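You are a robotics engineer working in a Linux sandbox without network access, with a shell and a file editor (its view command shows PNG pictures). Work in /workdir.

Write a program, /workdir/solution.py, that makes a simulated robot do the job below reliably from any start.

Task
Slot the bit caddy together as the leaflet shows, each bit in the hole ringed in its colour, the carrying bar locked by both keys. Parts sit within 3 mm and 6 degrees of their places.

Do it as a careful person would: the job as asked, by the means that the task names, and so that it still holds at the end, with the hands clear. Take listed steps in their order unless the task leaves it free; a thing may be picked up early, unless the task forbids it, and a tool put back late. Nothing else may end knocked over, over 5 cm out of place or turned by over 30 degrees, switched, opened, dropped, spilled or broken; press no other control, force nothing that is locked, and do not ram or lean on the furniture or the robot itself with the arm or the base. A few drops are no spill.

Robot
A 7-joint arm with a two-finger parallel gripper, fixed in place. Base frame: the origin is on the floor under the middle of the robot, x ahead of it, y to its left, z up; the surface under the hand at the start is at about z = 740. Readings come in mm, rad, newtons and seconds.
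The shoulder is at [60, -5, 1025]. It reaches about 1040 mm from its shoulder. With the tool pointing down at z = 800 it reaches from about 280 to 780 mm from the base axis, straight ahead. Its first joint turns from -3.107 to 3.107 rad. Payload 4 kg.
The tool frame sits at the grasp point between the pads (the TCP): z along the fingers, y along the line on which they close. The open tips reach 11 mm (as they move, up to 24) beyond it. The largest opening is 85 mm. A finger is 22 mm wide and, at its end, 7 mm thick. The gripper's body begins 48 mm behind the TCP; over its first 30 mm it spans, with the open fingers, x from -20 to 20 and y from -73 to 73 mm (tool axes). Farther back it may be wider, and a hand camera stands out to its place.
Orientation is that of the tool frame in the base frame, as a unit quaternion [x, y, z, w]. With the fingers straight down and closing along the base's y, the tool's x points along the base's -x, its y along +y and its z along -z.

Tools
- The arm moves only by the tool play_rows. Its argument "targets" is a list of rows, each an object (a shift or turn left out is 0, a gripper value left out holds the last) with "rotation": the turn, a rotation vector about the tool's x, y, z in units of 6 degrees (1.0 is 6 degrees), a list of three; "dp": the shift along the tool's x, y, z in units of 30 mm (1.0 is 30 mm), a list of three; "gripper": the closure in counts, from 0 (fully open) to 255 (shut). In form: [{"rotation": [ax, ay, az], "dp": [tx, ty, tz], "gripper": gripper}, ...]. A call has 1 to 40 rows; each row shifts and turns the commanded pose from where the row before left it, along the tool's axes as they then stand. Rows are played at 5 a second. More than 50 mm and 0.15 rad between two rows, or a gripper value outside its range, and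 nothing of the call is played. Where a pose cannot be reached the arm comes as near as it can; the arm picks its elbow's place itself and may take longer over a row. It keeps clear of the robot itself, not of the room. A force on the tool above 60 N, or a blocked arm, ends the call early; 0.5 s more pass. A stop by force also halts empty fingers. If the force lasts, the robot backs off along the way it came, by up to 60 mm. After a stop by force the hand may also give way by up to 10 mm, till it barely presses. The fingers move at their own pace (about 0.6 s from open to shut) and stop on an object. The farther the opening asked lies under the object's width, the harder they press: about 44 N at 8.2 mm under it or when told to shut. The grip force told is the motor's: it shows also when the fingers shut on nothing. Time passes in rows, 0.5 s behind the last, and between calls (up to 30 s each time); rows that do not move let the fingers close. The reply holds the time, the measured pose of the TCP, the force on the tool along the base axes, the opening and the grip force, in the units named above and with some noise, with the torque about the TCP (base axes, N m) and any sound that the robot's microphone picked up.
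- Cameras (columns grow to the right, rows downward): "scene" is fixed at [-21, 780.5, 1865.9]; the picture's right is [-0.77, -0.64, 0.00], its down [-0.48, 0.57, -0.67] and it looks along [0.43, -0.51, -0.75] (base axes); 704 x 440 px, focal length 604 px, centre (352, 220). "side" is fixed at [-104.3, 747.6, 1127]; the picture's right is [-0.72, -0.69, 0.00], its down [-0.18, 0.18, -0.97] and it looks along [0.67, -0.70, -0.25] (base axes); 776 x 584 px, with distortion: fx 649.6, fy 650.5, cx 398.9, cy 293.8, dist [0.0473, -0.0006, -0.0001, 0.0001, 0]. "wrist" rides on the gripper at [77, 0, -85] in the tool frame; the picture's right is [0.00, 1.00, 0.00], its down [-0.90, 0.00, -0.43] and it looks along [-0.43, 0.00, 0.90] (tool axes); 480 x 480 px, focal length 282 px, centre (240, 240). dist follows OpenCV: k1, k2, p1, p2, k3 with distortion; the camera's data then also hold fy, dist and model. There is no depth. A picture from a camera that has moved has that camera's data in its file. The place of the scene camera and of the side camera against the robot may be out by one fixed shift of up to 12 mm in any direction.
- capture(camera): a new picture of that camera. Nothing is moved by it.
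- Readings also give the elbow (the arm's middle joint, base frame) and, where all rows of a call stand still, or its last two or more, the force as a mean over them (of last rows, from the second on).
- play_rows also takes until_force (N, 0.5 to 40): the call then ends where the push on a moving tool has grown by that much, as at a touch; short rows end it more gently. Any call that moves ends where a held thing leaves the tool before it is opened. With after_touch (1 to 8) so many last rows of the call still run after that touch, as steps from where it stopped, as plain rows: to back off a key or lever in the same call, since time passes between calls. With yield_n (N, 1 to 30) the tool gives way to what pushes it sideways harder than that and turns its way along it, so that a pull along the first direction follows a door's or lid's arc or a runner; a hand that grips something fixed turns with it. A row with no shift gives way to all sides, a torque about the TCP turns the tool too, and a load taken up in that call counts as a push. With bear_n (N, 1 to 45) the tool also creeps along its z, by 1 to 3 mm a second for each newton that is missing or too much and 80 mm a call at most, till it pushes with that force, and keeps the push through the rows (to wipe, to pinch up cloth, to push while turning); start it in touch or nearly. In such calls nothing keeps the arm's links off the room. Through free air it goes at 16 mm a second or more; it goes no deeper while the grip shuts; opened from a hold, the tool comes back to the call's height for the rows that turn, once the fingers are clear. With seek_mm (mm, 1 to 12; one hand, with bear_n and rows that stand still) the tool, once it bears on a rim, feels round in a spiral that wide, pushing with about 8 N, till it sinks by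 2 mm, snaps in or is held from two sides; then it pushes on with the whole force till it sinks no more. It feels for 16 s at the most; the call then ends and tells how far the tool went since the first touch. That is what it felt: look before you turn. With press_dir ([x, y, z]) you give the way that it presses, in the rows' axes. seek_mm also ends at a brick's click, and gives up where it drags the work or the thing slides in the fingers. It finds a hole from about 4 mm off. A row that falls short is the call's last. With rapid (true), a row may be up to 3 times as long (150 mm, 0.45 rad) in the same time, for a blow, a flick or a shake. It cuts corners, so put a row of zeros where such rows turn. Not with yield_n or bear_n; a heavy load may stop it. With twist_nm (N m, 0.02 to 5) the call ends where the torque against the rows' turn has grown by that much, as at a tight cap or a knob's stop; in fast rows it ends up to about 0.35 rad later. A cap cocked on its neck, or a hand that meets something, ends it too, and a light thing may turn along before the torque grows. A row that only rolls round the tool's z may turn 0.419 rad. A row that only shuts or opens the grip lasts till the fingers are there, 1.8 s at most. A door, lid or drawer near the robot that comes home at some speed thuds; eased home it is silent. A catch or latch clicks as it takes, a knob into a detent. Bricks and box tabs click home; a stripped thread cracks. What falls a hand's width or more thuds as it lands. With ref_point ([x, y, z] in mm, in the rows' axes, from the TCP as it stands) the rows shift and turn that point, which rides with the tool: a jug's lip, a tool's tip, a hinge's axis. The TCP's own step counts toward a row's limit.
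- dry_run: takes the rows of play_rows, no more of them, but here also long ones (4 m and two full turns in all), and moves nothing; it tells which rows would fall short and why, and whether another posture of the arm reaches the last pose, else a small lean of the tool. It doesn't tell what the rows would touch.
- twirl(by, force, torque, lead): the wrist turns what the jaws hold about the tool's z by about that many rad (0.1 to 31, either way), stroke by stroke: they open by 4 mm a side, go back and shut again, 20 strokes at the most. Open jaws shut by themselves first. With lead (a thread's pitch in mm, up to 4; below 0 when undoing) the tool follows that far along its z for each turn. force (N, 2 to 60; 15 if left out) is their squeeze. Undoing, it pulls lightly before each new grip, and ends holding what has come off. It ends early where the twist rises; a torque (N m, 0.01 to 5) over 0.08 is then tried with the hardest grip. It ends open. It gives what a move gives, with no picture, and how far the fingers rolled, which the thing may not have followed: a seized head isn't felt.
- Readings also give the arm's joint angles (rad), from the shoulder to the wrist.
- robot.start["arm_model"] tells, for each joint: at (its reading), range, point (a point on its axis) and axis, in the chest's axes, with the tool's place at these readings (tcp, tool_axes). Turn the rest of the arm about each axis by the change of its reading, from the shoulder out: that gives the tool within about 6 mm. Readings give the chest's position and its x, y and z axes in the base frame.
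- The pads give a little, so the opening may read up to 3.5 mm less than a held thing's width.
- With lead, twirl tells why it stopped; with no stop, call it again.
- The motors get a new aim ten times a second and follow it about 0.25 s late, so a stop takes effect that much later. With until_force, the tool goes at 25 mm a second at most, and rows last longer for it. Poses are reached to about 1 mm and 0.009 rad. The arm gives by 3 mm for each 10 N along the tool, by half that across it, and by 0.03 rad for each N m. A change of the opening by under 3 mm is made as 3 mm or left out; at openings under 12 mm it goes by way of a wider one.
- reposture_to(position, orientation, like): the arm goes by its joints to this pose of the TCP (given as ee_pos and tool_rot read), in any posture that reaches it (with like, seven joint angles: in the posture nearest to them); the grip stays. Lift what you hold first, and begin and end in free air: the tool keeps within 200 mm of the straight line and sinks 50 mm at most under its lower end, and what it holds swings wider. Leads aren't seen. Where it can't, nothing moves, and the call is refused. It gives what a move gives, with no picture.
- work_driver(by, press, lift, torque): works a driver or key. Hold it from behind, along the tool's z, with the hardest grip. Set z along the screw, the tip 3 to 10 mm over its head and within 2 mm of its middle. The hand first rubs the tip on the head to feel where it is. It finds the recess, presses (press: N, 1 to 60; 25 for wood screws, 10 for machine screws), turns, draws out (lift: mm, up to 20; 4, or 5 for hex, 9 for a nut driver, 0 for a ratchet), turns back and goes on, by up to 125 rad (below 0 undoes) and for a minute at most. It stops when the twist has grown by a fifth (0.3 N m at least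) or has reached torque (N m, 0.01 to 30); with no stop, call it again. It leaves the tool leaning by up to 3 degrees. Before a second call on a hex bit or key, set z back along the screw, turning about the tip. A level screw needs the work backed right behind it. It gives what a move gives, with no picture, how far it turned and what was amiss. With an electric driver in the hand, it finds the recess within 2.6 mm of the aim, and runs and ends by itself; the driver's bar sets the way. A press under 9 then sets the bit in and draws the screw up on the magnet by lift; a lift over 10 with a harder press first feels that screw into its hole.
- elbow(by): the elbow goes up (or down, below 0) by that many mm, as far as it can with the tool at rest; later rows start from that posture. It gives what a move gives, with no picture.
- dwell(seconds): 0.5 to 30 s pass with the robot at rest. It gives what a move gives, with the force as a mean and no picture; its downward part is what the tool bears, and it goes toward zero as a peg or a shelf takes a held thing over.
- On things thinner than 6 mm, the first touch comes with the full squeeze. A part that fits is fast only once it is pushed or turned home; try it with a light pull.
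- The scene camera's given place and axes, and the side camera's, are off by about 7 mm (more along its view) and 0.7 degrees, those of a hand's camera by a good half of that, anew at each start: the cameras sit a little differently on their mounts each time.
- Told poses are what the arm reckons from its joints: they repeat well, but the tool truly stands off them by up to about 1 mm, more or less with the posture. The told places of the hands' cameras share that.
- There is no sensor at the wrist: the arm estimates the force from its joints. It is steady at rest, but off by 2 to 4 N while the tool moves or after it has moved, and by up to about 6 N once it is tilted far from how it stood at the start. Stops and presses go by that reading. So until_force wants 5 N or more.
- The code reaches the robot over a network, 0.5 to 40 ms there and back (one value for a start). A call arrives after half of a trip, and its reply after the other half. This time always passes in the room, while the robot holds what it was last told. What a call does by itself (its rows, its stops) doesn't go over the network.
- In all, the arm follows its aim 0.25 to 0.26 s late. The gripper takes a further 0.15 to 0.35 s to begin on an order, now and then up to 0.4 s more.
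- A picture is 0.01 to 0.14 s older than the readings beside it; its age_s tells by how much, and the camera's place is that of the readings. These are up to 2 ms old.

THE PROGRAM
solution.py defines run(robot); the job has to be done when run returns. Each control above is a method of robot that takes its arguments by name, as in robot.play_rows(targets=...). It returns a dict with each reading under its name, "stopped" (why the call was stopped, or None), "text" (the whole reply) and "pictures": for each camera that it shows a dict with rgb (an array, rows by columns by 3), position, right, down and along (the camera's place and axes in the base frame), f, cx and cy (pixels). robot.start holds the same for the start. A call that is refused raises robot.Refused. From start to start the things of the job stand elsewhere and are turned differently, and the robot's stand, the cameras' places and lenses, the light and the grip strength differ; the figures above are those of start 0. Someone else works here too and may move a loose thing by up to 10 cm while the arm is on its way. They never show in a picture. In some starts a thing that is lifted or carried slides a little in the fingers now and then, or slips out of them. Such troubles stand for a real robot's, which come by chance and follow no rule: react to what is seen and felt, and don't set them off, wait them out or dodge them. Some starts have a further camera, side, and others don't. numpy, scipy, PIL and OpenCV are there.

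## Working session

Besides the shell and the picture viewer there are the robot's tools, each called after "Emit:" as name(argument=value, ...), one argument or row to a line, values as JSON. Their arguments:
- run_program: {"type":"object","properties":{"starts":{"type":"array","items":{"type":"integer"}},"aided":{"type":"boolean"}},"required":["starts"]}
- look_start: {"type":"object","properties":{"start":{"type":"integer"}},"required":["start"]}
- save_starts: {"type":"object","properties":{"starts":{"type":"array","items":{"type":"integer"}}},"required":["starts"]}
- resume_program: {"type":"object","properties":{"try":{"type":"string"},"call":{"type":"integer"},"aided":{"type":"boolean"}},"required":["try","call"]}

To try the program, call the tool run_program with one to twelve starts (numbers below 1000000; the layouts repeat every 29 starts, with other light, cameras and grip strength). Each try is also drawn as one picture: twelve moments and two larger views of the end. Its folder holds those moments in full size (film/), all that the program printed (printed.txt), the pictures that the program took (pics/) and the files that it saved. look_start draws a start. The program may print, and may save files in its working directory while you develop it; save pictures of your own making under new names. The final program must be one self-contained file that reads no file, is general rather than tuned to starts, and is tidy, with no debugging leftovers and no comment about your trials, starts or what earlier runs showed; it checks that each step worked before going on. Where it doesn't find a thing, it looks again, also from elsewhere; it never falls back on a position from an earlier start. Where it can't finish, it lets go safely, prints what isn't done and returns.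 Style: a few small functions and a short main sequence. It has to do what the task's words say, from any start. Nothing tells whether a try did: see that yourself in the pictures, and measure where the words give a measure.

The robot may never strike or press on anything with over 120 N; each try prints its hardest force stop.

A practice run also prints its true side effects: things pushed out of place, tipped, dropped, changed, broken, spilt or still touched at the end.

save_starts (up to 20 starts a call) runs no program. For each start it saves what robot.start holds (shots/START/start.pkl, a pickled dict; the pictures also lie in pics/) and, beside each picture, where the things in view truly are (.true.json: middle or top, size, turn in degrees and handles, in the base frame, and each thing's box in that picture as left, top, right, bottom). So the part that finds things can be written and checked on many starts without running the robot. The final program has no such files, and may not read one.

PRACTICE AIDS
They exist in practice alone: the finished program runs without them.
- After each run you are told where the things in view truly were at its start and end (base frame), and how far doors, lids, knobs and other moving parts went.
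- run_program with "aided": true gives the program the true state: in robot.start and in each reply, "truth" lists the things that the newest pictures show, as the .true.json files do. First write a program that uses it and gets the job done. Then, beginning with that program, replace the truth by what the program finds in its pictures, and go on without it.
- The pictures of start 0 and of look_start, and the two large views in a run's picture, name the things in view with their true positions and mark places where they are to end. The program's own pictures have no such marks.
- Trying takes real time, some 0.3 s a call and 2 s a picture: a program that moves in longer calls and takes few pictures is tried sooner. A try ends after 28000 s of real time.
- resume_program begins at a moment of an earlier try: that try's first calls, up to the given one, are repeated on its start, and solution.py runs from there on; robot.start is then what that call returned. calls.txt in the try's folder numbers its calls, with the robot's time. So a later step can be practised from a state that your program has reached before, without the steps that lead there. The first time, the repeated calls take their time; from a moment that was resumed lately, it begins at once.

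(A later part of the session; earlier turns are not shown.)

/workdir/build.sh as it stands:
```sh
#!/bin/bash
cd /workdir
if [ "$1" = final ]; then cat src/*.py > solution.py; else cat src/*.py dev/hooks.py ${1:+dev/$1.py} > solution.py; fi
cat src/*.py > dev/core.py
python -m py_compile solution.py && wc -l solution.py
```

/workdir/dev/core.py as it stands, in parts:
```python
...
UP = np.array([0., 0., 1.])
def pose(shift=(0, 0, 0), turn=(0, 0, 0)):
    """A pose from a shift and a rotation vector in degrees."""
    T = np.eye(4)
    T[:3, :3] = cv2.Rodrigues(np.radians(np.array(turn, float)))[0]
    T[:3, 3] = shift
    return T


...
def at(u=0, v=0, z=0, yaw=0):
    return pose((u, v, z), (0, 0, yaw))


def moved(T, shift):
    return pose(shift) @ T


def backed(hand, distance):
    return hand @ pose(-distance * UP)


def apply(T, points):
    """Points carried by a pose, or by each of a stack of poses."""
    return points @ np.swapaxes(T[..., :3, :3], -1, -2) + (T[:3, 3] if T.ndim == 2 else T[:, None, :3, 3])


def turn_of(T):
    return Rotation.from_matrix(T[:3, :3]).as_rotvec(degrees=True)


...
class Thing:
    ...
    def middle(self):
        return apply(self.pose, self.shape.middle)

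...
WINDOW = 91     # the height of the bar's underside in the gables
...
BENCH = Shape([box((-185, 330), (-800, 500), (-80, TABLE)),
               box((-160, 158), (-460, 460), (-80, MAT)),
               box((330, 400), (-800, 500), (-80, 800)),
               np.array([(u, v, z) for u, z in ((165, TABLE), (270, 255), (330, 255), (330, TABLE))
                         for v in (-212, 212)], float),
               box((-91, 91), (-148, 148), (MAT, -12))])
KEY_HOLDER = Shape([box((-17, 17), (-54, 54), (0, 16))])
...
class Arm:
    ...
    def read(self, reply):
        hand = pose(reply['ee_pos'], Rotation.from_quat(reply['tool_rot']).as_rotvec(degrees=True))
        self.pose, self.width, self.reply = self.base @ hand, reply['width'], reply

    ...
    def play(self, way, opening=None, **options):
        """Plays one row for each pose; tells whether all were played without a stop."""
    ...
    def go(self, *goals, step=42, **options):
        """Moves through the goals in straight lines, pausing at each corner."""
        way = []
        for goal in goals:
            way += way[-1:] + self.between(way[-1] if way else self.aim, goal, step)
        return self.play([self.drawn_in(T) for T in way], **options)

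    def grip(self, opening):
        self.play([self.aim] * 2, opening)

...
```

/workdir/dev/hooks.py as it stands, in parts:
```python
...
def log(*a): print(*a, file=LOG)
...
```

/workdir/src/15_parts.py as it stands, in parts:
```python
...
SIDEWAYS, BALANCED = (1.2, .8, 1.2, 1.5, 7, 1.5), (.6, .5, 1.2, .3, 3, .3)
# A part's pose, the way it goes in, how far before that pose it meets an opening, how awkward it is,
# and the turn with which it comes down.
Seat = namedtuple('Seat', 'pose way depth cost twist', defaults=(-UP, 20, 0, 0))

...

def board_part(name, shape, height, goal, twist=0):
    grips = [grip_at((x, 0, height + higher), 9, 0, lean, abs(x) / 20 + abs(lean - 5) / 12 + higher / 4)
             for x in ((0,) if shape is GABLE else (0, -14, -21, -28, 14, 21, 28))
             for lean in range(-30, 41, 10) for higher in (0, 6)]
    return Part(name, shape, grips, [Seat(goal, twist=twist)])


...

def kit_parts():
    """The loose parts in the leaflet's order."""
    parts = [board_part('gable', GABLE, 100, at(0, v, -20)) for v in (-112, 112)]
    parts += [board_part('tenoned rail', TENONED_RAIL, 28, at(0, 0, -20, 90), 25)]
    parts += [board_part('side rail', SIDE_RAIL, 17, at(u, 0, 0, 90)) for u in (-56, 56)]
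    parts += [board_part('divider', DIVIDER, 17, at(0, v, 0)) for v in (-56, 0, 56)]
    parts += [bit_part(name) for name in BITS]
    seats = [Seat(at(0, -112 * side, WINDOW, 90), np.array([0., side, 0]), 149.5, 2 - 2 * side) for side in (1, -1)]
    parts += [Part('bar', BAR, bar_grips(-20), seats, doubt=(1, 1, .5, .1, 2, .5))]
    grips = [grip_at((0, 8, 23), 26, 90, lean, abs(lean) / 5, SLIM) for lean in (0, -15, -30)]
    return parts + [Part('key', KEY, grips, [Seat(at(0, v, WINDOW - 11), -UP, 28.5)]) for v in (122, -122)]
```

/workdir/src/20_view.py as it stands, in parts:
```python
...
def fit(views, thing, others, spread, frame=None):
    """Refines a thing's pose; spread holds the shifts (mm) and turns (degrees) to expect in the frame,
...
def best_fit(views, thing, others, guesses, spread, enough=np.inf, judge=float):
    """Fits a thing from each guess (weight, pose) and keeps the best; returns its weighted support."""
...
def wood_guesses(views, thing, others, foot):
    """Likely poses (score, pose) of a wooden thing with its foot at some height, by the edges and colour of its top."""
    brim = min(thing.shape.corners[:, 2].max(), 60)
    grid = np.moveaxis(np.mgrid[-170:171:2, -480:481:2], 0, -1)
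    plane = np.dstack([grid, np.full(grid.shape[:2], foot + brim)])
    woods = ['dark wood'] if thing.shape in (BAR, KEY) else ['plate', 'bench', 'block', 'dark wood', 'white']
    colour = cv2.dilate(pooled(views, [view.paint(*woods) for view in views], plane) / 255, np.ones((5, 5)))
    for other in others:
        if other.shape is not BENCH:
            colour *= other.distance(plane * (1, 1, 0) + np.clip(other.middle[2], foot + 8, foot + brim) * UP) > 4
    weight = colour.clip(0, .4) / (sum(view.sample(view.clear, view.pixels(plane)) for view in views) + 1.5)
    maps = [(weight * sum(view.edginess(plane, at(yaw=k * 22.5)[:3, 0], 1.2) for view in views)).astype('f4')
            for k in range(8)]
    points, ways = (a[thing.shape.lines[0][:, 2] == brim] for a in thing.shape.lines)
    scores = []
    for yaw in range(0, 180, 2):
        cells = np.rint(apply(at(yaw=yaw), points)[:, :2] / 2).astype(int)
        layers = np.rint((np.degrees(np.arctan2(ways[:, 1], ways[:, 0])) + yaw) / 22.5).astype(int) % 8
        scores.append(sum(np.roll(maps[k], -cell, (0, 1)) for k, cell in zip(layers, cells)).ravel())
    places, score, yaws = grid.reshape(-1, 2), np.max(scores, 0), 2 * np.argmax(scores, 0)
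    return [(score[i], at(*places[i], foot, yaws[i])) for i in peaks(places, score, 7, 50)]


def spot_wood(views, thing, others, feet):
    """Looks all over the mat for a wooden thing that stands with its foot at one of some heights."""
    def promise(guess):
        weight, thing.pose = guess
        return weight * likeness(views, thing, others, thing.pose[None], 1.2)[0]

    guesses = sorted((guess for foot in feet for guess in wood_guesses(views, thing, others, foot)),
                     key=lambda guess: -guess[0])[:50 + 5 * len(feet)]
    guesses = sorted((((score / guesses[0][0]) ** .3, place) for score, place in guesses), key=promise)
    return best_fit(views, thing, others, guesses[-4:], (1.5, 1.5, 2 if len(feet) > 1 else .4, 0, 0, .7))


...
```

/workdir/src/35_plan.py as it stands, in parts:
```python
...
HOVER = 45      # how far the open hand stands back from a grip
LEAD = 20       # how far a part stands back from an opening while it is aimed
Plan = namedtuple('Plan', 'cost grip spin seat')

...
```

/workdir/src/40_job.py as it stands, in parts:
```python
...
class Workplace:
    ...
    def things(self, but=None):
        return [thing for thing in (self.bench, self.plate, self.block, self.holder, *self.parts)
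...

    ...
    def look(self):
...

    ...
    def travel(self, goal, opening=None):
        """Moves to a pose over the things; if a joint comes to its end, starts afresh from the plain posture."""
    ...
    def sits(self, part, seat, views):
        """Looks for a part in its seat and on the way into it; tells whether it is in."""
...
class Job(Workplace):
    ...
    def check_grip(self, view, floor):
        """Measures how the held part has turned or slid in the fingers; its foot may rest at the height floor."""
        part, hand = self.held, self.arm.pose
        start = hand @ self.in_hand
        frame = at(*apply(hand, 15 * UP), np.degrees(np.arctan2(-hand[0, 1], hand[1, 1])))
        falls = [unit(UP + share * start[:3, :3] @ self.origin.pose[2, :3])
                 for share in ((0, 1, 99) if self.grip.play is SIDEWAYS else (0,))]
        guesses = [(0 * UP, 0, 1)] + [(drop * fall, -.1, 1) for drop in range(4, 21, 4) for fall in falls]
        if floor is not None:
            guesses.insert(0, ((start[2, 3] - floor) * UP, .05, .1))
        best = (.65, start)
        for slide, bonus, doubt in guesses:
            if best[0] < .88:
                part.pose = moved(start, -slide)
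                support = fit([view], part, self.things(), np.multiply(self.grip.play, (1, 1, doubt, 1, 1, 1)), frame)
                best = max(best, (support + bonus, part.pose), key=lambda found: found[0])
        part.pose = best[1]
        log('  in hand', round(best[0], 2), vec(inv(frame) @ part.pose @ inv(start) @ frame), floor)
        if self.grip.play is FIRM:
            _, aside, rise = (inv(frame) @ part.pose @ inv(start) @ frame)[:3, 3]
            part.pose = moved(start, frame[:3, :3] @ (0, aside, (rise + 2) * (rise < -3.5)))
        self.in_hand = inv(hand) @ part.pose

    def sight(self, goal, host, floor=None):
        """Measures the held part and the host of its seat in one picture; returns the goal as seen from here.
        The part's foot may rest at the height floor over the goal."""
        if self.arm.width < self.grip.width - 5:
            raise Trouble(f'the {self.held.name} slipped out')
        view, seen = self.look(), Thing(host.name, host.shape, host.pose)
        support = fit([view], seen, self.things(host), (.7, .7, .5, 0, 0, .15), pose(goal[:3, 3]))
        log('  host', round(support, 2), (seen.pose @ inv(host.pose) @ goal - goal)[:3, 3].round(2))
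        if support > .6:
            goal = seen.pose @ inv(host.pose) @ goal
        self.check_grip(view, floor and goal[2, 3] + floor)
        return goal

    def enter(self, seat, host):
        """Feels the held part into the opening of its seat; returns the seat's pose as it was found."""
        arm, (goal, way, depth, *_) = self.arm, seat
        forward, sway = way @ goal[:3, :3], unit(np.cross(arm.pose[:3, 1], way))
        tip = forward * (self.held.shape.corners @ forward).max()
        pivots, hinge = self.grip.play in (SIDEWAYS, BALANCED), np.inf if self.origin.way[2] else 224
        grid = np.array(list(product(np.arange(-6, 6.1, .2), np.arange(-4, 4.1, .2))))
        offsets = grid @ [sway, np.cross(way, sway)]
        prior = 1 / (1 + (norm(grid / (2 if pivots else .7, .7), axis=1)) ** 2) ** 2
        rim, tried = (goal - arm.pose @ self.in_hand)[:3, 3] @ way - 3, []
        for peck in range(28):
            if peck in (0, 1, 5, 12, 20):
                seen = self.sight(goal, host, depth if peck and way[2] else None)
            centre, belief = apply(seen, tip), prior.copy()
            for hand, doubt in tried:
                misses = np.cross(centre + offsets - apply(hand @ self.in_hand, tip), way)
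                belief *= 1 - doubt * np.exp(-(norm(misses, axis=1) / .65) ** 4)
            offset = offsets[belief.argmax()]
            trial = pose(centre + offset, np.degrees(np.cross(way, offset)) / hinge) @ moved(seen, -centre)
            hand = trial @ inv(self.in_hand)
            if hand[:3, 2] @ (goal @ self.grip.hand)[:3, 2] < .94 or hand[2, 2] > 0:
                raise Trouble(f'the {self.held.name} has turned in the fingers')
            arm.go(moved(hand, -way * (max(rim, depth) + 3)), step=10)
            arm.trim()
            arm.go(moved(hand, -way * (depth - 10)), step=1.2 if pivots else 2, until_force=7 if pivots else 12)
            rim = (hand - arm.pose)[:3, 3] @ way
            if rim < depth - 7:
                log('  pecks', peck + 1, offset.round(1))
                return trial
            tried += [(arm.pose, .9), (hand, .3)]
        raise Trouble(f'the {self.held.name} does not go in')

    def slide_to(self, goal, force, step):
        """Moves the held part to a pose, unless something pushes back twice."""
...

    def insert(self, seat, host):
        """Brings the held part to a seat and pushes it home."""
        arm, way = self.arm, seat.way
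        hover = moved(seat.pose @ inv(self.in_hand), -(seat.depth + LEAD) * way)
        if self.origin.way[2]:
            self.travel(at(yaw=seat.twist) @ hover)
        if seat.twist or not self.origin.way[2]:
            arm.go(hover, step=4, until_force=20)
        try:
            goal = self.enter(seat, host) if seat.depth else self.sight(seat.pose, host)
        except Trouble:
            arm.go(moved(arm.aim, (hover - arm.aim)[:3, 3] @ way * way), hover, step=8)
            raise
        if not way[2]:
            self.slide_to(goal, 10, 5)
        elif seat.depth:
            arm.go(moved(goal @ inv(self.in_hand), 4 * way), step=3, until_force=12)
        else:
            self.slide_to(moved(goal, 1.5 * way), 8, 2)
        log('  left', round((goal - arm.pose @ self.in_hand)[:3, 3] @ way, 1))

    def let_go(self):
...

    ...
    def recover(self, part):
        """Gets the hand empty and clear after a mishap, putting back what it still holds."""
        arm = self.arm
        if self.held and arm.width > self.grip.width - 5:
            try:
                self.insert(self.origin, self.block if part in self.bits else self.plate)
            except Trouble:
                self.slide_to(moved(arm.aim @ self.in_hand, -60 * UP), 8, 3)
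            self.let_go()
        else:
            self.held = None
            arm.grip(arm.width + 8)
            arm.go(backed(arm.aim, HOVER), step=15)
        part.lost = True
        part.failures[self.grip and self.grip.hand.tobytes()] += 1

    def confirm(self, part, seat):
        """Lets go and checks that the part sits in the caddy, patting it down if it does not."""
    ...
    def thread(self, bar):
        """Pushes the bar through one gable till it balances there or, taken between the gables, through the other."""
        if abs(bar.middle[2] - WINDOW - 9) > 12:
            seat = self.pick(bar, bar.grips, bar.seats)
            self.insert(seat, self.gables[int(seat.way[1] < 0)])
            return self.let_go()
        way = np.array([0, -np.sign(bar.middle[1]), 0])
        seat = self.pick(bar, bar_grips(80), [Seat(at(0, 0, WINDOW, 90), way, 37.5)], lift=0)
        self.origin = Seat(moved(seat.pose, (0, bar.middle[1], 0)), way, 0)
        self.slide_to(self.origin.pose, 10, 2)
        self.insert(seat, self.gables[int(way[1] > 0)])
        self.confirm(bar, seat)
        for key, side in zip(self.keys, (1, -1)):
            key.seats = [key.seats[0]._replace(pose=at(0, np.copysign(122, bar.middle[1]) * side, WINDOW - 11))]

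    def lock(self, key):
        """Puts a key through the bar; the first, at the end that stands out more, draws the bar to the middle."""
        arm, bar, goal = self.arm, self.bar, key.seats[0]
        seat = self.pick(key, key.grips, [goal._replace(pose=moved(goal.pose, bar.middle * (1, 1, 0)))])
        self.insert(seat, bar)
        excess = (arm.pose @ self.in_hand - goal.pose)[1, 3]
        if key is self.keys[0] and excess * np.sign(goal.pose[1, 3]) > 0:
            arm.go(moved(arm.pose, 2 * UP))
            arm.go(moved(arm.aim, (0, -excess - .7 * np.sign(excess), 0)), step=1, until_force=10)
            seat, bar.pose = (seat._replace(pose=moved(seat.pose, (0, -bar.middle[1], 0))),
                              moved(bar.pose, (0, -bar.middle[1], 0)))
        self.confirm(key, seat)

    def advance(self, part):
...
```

```bash
cd /workdir && n=$(grep -n "in hand 0.69" runs/015_start253/log.txt | head -1 | cut -d: -f1); sed -n "$((n-11)),$((n))p" runs/015_start253/log.txt | cut -c1-170; for f in 014_start253 014_start135 012_start256 014_start252; do for n in $(grep -nE "in hand [0-9.]+ \[ *-?[0-9.]+ +-?[0-9.]+ +-(1[0-9]|[5-9])\." runs/$f/log.txt | head -1 | cut -d: -f1); do echo $f; sed -n "$((n-10)),$((n))p" runs/$f/log.txt | grep -v look| cut -c1-150; done; done; grep -B14 "left 4.3" runs/015_start242/log.txt | grep -v look | cut -c1-150
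```

```text
  look v021_gable
  measured gable 0.8 0.89 [-53.71 425.6  -25.29] [-0. -0.  1.]
 121.4 n11 [-58.2 425.7 101.1] e[-0.3  0.1  0.4][ 0.2 -0.1  0.2] F[0. 0. 1.] w20.3  {'until_force': 8}   
 122.7 n2 [-58.2 425.7 101.2] e[-0.3  0.1  0.5][ 0.2 -0.1  0.2] F[0. 0. 1.] w9.1     
 124.0 n4 [-58.3 426.  133. ] e[-0.3  0.4  0.3][ 0.1 -0.1  0.2] F[-0. -1. -1.] w8.8     
   T held gable end [-10.1   1.   78.5] 0
 131.7 n31 [  -2.2 -111.5  147. ] e[2.  0.5 0.5][-0.2  0.1  0.2] F[ 0. -1. -2.] w8.8 q[-0.4  0.6 -0.5  1.5  0.3  0.9 -0.1]    
   T held gable end [-11.5   0.5  78.3] 1
  look v022_gable
   T held gable end [-11.5   0.5  78.3] 1
  host 1.0 [ 0.02 -0.49  0.31]
  in hand 0.69 [  0.81   0.22 -18.1    0.01  -0.43  -0.02] None
014_start253
  measured gable 0.84 0.77 [-54.03 424.59 -24.71] [0. 0. 1.]
 549.9 n11 [-58.1 424.4 100.2] e[ 0.1 -0.2 -1.1][-0.   0.   0.1] F[0. 0. 2.] w20.3  {'until_force': 8}   
 551.2 n2 [-58.1 424.4 100.4] e[ 0.1 -0.2 -0.9][-0.   0.   0.1] F[0. 0. 2.] w8.8     
 552.7 n4 [-57.9 424.1 133.3] e[ 0.3 -0.5  0. ][-0.  0.  0.] F[ 1. -1. -1.] w8.8     
   T held gable end [-4.7  0.1 50.4] 0
 559.4 n30 [  -4.2 -112.4  145.6] e[ 0.2 -0.4  0.5][-0.2 -0.1 -0.1] F[ 1. -0. -0.] w8.8 q[ 0.3  0.6  0.7  1.6 -0.5  0.9  0.6]    
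   T held gable end [-7.  -0.4 56.4] 1
   T held gable end [-7.2 -0.4 57.4] 1
  host 0.99 [-1.58 -1.39 -0.44]
  in hand 0.81 [  0.97   0.05 -15.48  -0.05  -0.36   0.02] None
014_start135
  measured black 0.67 0.66 [  94.53 -278.43  -26.54] [ 0.55 -0.74  0.39]
 177.8 n11 [ 136.1 -337.    18. ] e[0.4 0.2 0. ][-0.1 -0.1  0.2] F[-0. -1.  2.] w42.4  {'until_force': 8}   
 179.2 n2 [ 136.  -337.    17.8] e[ 0.3  0.2 -0.2][-0.1 -0.1  0.2] F[-0. -0.  2.] w33.9     
 180.5 n4 [ 136.  -337.3   50.1] e[ 0.3 -0.1  0.1][-0.1 -0.2  0.2] F[ 1. -0. -2.] w33.9     
   T held black boring bit [-33.9  -0.   25.5] 80
 185.5 n22 [  66.3 -327.5  103.6] e[ 0.4  0.2 -0.4][-0.2 -0.1  0.1] F[ 2. -1. -2.] w33.9 q[ 0.5  1.5  1.3  1.4  0.1  0.6 -1.7]    
   T held black boring bit [-35.    0.4  26.2] 13
   T held black boring bit [-35.    0.4  26.2] 13
  host 0.91 [-0.09  0.01  0.18]
  in hand 0.72 [  0.41  -0.07 -13.04   0.46  -1.78  -0.01] None
012_start256
  measured green 0.9 0.97 [  73.68 -435.99  -21.37    9.28  -83.11   -1.66]
 369.9 n11 [  -1.2 -452.3   17.8] e[-0.  -0.1 -1.1][-0.   0.  -0.2] F[ 1. -2.  0.] w22.0  {'until_force': 8}  
 371.4 n2 [  -1.1 -452.4   18.3] e[ 0.1 -0.2 -0.6][-0.   0.  -0.2] F[ 1. -2.  0.] w14.0    
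 372.9 n4 [  -0.7 -452.2   51.4] e[ 0.5 -0.   0.5][-0.1  0.1 -0.1] F[ 1. -3. -4.] w14.0    
   T held green boring bit [ -5.1 -37.4  31. ] 85
 377.5 n19 [ -87.  -415.5   39. ] e[ 0.6  0.4 -0.3][ 0.  -0.   0.1] F[ 0.  1. -3.] w14.0 q[ 0.5  0.8 -0.3]   
   T held green boring bit [ -5.1 -36.4  31.4] 86
   T held green boring bit [ -5.1 -36.4  31.4] 86
  host 0.87 [ 0.36 -0.02  0.22]
  in hand 0.76 [  5.75  -0.65 -18.03  -0.97 -15.46  -0.25] None
014_start252
  measured blue 0.94 0.95 [  64.85 -340.78  -24.11] [ 0. -0.  1.]
 964.5 n11 [  64.9 -340.6   62. ] e[0.  0.1 0.1][0.1 0.2 0.3] F[1. 1. 2.] w37.2  {'until_force': 8}   
 965.9 n2 [  64.7 -341.    62.7] e[-0.2 -0.3  0.8][0.1 0.3 0.3] F[1. 0. 2.] w25.5     
 967.2 n4 [  65.2 -340.9   94.9] e[ 0.3 -0.2  1. ][0.1 0.2 0.3] F[ 0. -1. -1.] w26.0     
   T held blue boring bit [ 0.7  0.6 54.6] 1
 972.5 n23 [ 27.4  28.  107.2] e[-0.5 -0.   0.4][ 0.1 -0.1 -0. ] F[1. 0. 0.] w26.0 q[-0.1  0.6 -0.   1.7  0.   0.9  0.1]    
   T held blue boring bit [ 0.9  0.7 54.9] 1
   T held blue boring bit [-0.1  0.7 54.9] 1
  host 0.98 [ 0.19 -0.26  0.45]
  in hand 0.85 [ -0.31   0.14 -11.47   0.9   -0.31  -0.  ] None
   T held gable end [-5.   0.2 55.5] 1
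 125.9 n22 [  -4.  -111.9  144.9] e[ 0.7  0.1 -0.8][ 0.1 -0.3  0. ] F[-0. -0. -1.] w8.6 q[-0.4  0.5 -0.3  1.7  0.1  0.8  0. ]    
   T held gable end [-4.9  0.  55.4] 1
   T held gable end [-4.9  0.  55.4] 1
  host 1.0 [0.27 0.23 0.27]
  in hand 0.84 [ 0.34  0.3  -0.97  0.03 -0.09 -0.11] None
 127.4 n1 [  -4.1 -112.1  143.9] e[ 0.3 -0.6 -1.3][ 0.1 -0.3  0.1] F[ 0.  0. -2.] w8.6     
   T held gable end [-4.8 -0.2 55.4] 1
 130.9 n15 [  -2.9 -112.2  115.3] e[ 1.5 -0.7 -0.7][-0.1  0.2  0. ] F[-1.  1.  0.] w8.6  {'until_force': 12}   
   T held gable end [-5.6 -0.5 55.7] 1
  pecks 1 [ 0. -0.  0.]
 132.6 n5 [  -4.1 -112.   110.3] e[ 0.3 -0.5  8.3][-0.   0.2  0. ] F[-3.  0.  1.] w8.6  {'until_force': 12} stopped in row 5: the force on the too  
   T held gable end [-4.4 -0.2 55.9] 0
  left 4.3
```

```bash
cd /workdir && python - <<'E'
def sub(f,*pairs):
    s=open(f).read()
    for a,b in zip(pairs[::2],pairs[1::2]):
        assert s.count(a)==1,(f,a,s.count(a))
        s=s.replace(a,b)
    open(f,'w').write(s)
open('dev/sub.py','w').write('''def sub(f,*pairs):
    f='/workdir/src/'+f; s=open(f).read()
    for a,b in zip(pairs[::2],pairs[1::2]):
        assert s.count(a)==1,(f,a,s.count(a))
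        s=s.replace(a,b)
    open(f,'w').write(s)
''')
sub('src/15_parts.py',
'''# A part's pose, the way it goes in, how far before that pose it meets an opening, how awkward it is,
# and the turn with which it comes down.
Seat = namedtuple('Seat', 'pose way depth cost twist', defaults=(-UP, 20, 0, 0))''',
'''# A part's pose, the way it goes in, how far before that pose it meets an opening, how awkward it is,
# how far before the opening it is aimed, and the swerve with which it passes the gables on its way there.
Seat = namedtuple('Seat', 'pose way depth cost lead swerve', defaults=(-UP, 20, 0, 20, at()))''',
'def board_part(name, shape, height, goal, twist=0):','def board_part(name, shape, height, goal, swerve=at()):',
'[Seat(goal, twist=twist)]','[Seat(goal, swerve=swerve)]',
"at(0, 0, -20, 90), 25)]","at(0, 0, -20, 90), at(yaw=25))]",
'''def kit_parts():''','''def key_seat(side):
    return Seat(at(0, 122 * side, WINDOW - 11), -UP, 28.5, 0, 10, at(0, 4 * side))


def kit_parts():''',
"[Seat(at(0, v, WINDOW - 11), -UP, 28.5)]) for v in (122, -122)]","[key_seat(side)]) for side in (1, -1)]")
sub('src/35_plan.py',"LEAD = 20       # how far a part stands back from an opening while it is aimed\n","",
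"(seat.depth + LEAD)","(seat.depth + seat.lead)")
sub('src/20_view.py',"        if other.shape is not BENCH:\n            colour","        if other.shape not in (BENCH, KEY_HOLDER):\n            colour",
'''    return best_fit(views, thing, others, guesses[-4:], (1.5, 1.5, 2 if len(feet) > 1 else .4, 0, 0, .7))''',
'''    return best_fit(views, thing, others, guesses[-4:] + known, (1.5, 1.5, 2 if len(feet) > 1 else .4, 0, 0, .7))''',
'''    guesses = sorted((guess for foot in feet''','''    known = [] if thing.pose is None else [(1, thing.pose)]
    guesses = sorted((guess for foot in feet''',
'''that stands with its foot at one of some heights."""
    def promise''','''that stands with its foot at one of some heights,
    or is where it was."""
    def promise''')
sub('src/40_job.py',
"for drop in range(4, 21, 4) for","for drop in range(4, 29, 4) for",
'''    def sight(self, goal, host, floor=None):
        """Measures the held part and the host of its seat in one picture; returns the goal as seen from here.
        The part's foot may rest at the height floor over the goal."""
''','''    def sight(self, place, host, floor=None):
        """Measures the held part and the host of its seat in one picture; returns the goal, which has this place
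        in the host, as seen from here. The part's foot may rest at the height floor over the goal."""
''',
'''        view, seen = self.look(), Thing(host.name, host.shape, host.pose)
        support = fit([view], seen, self.things(host), (.7, .7, .5, 0, 0, .15), pose(goal[:3, 3]))
        log('  host', round(support, 2), (seen.pose @ inv(host.pose) @ goal - goal)[:3, 3].round(2))
        if support > .6:
            goal = seen.pose @ inv(host.pose) @ goal
        self.check_grip(view, floor and goal[2, 3] + floor)
''','''        view, seen, goal = self.look(), Thing(host.name, host.shape, host.pose), host.pose @ place
        slides = host is self.bar
        support = fit([view], seen, self.things(host), (.7, 2 if slides else .7, .5, 0, 0, .15), pose(goal[:3, 3]))
        log('  host', round(support, 2), (seen.pose @ place - goal)[:3, 3].round(2))
        if support > .6:
            goal = seen.pose @ place
            if slides:
                host.pose = seen.pose
        self.check_grip(view, floor and goal[2, 3] + floor)
''',
'''        pivots, hinge = self.grip.play in (SIDEWAYS, BALANCED), np.inf if self.origin.way[2] else 224
''','''        gently = self.grip.play in (SIDEWAYS, BALANCED) or host is self.bar
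        place, hinge = inv(host.pose) @ goal, np.inf if self.origin.way[2] else 224
''',
"norm(grid / (2 if pivots else .7, .7), axis=1)","norm(grid / (.6 + self.grip.play[4] / 5, .65), axis=1)",
'''            if peck in (0, 1, 5, 12, 20):
                seen = self.sight(goal, host, depth if peck and way[2] else None)
''','''            if peck in (0, 1, 5, 12, 20) or host is self.bar:
                seen = self.sight(place, host, depth if peck and way[2] else None)
            if peck:
                tried.append((inv(host.pose) @ arm.pose, .9))
''',
"apply(hand @ self.in_hand, tip), way)","apply(host.pose @ hand @ self.in_hand, tip), way)",
"step=1.2 if pivots else 2, until_force=7 if pivots else 12)","step=1.2 if gently else 2, until_force=7 if gently else 12)",
"            tried += [(arm.pose, .9), (hand, .3)]\n","            tried.append((inv(host.pose) @ hand, .3))\n",
'''-(seat.depth + LEAD) * way)
        if self.origin.way[2]:
            self.travel(at(yaw=seat.twist) @ hover)
        if seat.twist or not self.origin.way[2]:
            arm.go(hover, step=4, until_force=20)
''','''-(seat.depth + seat.lead) * way)
        if self.origin.way[2]:
            self.travel(seat.swerve @ hover)
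        if norm(arm.aim - hover) > 2 or norm(turn_of(seat.swerve)):
            arm.go(hover, step=4, until_force=20)
''',
"else self.sight(seat.pose, host)","else self.sight(inv(host.pose) @ seat.pose, host)",
'''        if self.held and arm.width > self.grip.width - 5:
            try:
                self.insert(self.origin, self.block if part in self.bits else self.plate)
            except Trouble:
                self.slide_to(moved(arm.aim @ self.in_hand, -60 * UP), 8, 3)
            self.let_go()
        else:
            self.held = None
            arm.grip(arm.width + 8)
            arm.go(backed(arm.aim, HOVER), step=15)
        part.lost = True
''','''        if self.held and arm.width > self.grip.width - 5:
            try:
                self.insert(self.origin, self.block if part in self.bits else self.plate)
            except Trouble:
                self.slide_to(moved(arm.aim @ self.in_hand, -60 * UP), 8, 3)
            self.let_go()
            part.lost = not self.sits(part, self.origin, [self.look()])
        else:
            self.held, part.lost = None, True
            arm.grip(arm.width + 8)
            arm.go(backed(arm.aim, HOVER), step=15)
''',
'''            key.seats = [key.seats[0]._replace(pose=at(0, np.copysign(122, bar.middle[1]) * side, WINDOW - 11))]''',
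'''            key.seats = [key_seat(np.copysign(1, bar.middle[1]) * side)]''',
'''        excess = (arm.pose @ self.in_hand - goal.pose)[1, 3]
        if key is self.keys[0] and excess * np.sign(goal.pose[1, 3]) > 0:
            arm.go(moved(arm.pose, 2 * UP))
            arm.go(moved(arm.aim, (0, -excess - .7 * np.sign(excess), 0)), step=1, until_force=10)
            seat, bar.pose = (seat._replace(pose=moved(seat.pose, (0, -bar.middle[1], 0))),
                              moved(bar.pose, (0, -bar.middle[1], 0)))
        self.confirm(key, seat)
''','''        excess = (arm.pose @ self.in_hand - goal.pose)[1, 3]
        if key is self.keys[0] and excess * np.sign(goal.pose[1, 3]) > 0:
            arm.go(moved(arm.pose, 2 * UP))
            arm.go(moved(arm.aim, (0, -excess - .7 * np.sign(excess), 0)), step=1, until_force=10)
        bar.pose = moved(bar.pose, (0, -bar.middle[1], 0))
        self.confirm(key, seat._replace(pose=moved(seat.pose, (0, (goal.pose - seat.pose)[1, 3], 0))))
''')
E
./build.sh t4; awk '/===== key/{p=1} p' runs/015_start239/log.txt | grep -v "T NEW" | grep -v "w8[45]" | grep -v "look v" | cut -c1-150 | head -48
```

```text
1483 solution.py
===== key
  plan 1.9 w 26 [ 0.    8.   47.03] [ 0.  0. -1.] src [-105. -328.   23.    0.   -0.  -92.  -51.] dst [   0. -130.  127.    0.   -0.  -90.  -27.] 28.5
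 250.9 n1 [  0.6  51.5 153.3] e[0.4 0.7 0.9][-0.2 -0.1 -0.2] F[-0. -0.  2.] w31.9     
  measured key 0.87 0.84 [-104.89 -319.88  -24.44] [-0. -0.  1.]
  plan 1.9 w 26 [ 0.    8.   47.03] [ 0.  0. -1.] src [-105. -328.   23.    0.   -0.  -90.  -51.] dst [   0. -130.  127.    0.   -0.  -90.  -27.] 28.5
 263.0 n2 [ -65.6 -328.4   98.7] e[-0.2  0.5  0.6][-0.   0.1 -0.1] F[-1. -1.  1.] w37.7     
 264.5 n5 [-105.2 -328.1   68.8] e[-0.4 -0.2  1.2][-0.   0.3 -0.2] F[-0. -0.  1.] w37.7     
  measured key 0.9 0.94 [-104.83 -319.88  -24.56] [-0. -0.  1.]
 267.6 n11 [-104.9 -327.7   22.6] e[-0.2  0.2  0.1][-0.   0.3  0.1] F[ 0. -1.  2.] w37.7  {'until_force': 8}   
 269.1 n2 [-105.  -327.6   22.6] e[-0.2  0.3  0.1][-0.   0.3  0.1] F[ 0. -1.  2.] w26.1     
 270.5 n4 [-105.  -327.7   54.8] e[-0.2  0.1  0.3][-0.   0.3  0.1] F[ 0. -1. -1.] w26.1     
 274.6 n17 [  -0.  -129.4  175.3] e[-0.3  0.3 -0.4][-0.  -0.1  0. ] F[-0. -1.  1.] w26.1 q[-1.5  0.6 -0.3  1.4  0.2  1.2 -1.3]    
  host 0.93 [-0.18  0.17 -0.12]
  in hand 0.95 [ 0.47 -0.07 -0.04 -0.08 -0.7   0.01] None
 275.6 n1 [  -0.3 -129.9  175.5] e[-0.4 -0.1  0.3][-0.2  0.1 -0. ] F[-1. -0.  1.] w26.1     
 279.2 n15 [  -0.2 -129.9  145.4] e[-0.2 -0.1 -0.2][-0.1  0.   0.1] F[ 0. -1.  3.] w26.1  {'until_force': 12}   
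  pecks 1 [-0. -0.  0.]
 281.3 n8 [   0.2 -130.   126.9] e[ 0.1 -0.2  3.8][-0.  -0.1  0.1] F[-1. -1.  7.] w26.1  {'until_force': 12}   
  left -0.2
 282.0 n1 [   0.5 -130.1  128.5] e[ 0.3 -0.1 -0.4][-0.2  0.2 -0. ] F[-1. -1.  1.] w26.1     
 282.8 n1 [   0.5 -130.3  128.8] e[ 0.3 -1.  -0.1][-0.2  0.2 -0. ] F[-0. -1.  1.] w26.1  {'until_force': 10}   
 284.1 n2 [   0.5 -130.3  128.8] e[ 0.3 -1.  -0.1][-0.2  0.2 -0. ] F[-0. -1.  1.] w37.1     
 285.3 n3 [  -0.  -129.2  173.9] e[-0.2 -0.6  0. ][-0.2  0.2 -0. ] F[-1.  0.  1.] w37.1     
  sits 0.91 [-0.03  0.13 -0.69 -0.03 -0.01  0.  ]
===== key
  plan 1.9 w 26 [ 0.    8.   47.03] [ 0.  0. -1.] src [-105. -258.   23.    0.   -0.  -88.  -46.] dst [  0. 130. 127.   0.  -0.  90.   3.] 28.5
 286.2 n1 [   0.1 -129.3  173.4] e[-0.1 -0.6 -0.5][-0.1  0.1 -0. ] F[-1.  0.  1.] w37.1     
  measured key 0.89 0.85 [-105.01 -249.69  -24.73] [0. 0. 1.]
  plan 2.0 w 26 [ 0.    8.   47.03] [ 0.  0. -1.] src [-105. -258.   22.   -0.    0.  -90.  -46.] dst [  0. 130. 127.   0.  -0.  90.   3.] 28.5
 296.8 n2 [ -64.8 -256.8   98.3] e[-0.2 -0.2  0.2][-0.1  0.   0. ] F[-1.  0.  0.] w37.7     
 298.5 n5 [-104.8 -257.7   67.2] e[ 0.2  0.  -0.1][ 0.2 -0.1  0.1] F[-0. -1.  1.] w37.7     
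  measured key 0.87 0.84 [-104.88 -249.7   -24.91] [0. 0. 1.]
 301.6 n11 [-105.3 -257.8   21.9] e[-0.4 -0.1 -0.2][ 0.2 -0.1  0.1] F[-1. -1.  2.] w37.7  {'until_force': 8}   
 303.1 n2 [-105.5 -257.9   22. ] e[-0.6 -0.2 -0.1][ 0.2 -0.1  0.1] F[-1. -1.  2.] w25.5     
 304.5 n4 [-105.1 -257.7   54.6] e[-0.2 -0.   0.5][ 0.2 -0.2  0.1] F[-1. -1. -0.] w25.5     
 312.1 n35 [  0.9 130.2 173.6] e[ 0.5 -0.  -1.8][-0.1 -0.1 -0.2] F[-0. -2.  2.] w25.5 q[-1.4  0.7 -1.1  1.6  0.7  1.3  0.9]    
  host 0.87 [-0.45 -0.01 -0.11]
  in hand 0.88 [ 0.07 -0.17 -0.39  0.05  0.42  0.02] None
 313.1 n1 [  0.2 130.4 172.7] e[ 0.1 -0.1 -1.2][-0.2 -0.1 -0.3] F[-1. -1.  1.] w25.5     
 316.4 n14 [  0.2 130.3 145. ] e[ 0.2 -0.1 -0.7][-0.2 -0.1 -0.2] F[-0. -0.  1.] w25.5  {'until_force': 12}   
  pecks 1 [0. 0. 0.]
 318.6 n8 [  1.1 129.9 126.3] e[ 1.1 -0.5  3.1][-0.3 -0.  -0.2] F[-1. -1.  8.] w25.5  {'until_force': 12}   
  left -0.8
 320.3 n2 [  1.1 129.9 126.4] e[ 1.1 -0.5  3.2][-0.2 -0.1 -0.2] F[-0. -1.  2.] w37.1     
 321.6 n3 [  0.6 130.1 167.9] e[ 0.5 -0.9 -0.3][-0.2 -0.1 -0.2] F[-0. -0. -0.] w37.1     
  sits 0.95 [ 0.4  -0.14 -0.74  0.1   0.04  0.02]
 322.9 n2 [  0.2 130.5 227.9] e[ 0.1 -0.4 -0.3][-0.2 -0.1 -0.2] F[-1. -0. -0.] w37.1     
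```

```bash
cd /workdir && ./build.sh t3 && cd dev && OMP_NUM_THREADS=1 timeout 500 python mock.py 3 2>&1 | tail -4 | cut -c1-200; cd ..; rm -rf src_015; cp -r src src_015
```

```text
1478 solution.py
===== key
  plan 1.9 w 26 [ 0.  8. 47.] [ 0.  0. -1.] src [-105. -328.   23.    0.   -0.  -90.  -41.] dst [  -0. -130.  127.    0.   -0.  -90.  -16.] 28.5
  plan 1.9 w 26 [ 0.  8. 47.] [ 0.  0. -1.] src [-105. -328.   23.    0.   -0.  -90.  -41.] dst [  -0. -130.  127.    0.   -0.  -90.  -16.] 28.5
done 654.5000000000088 27.443679809570312
```

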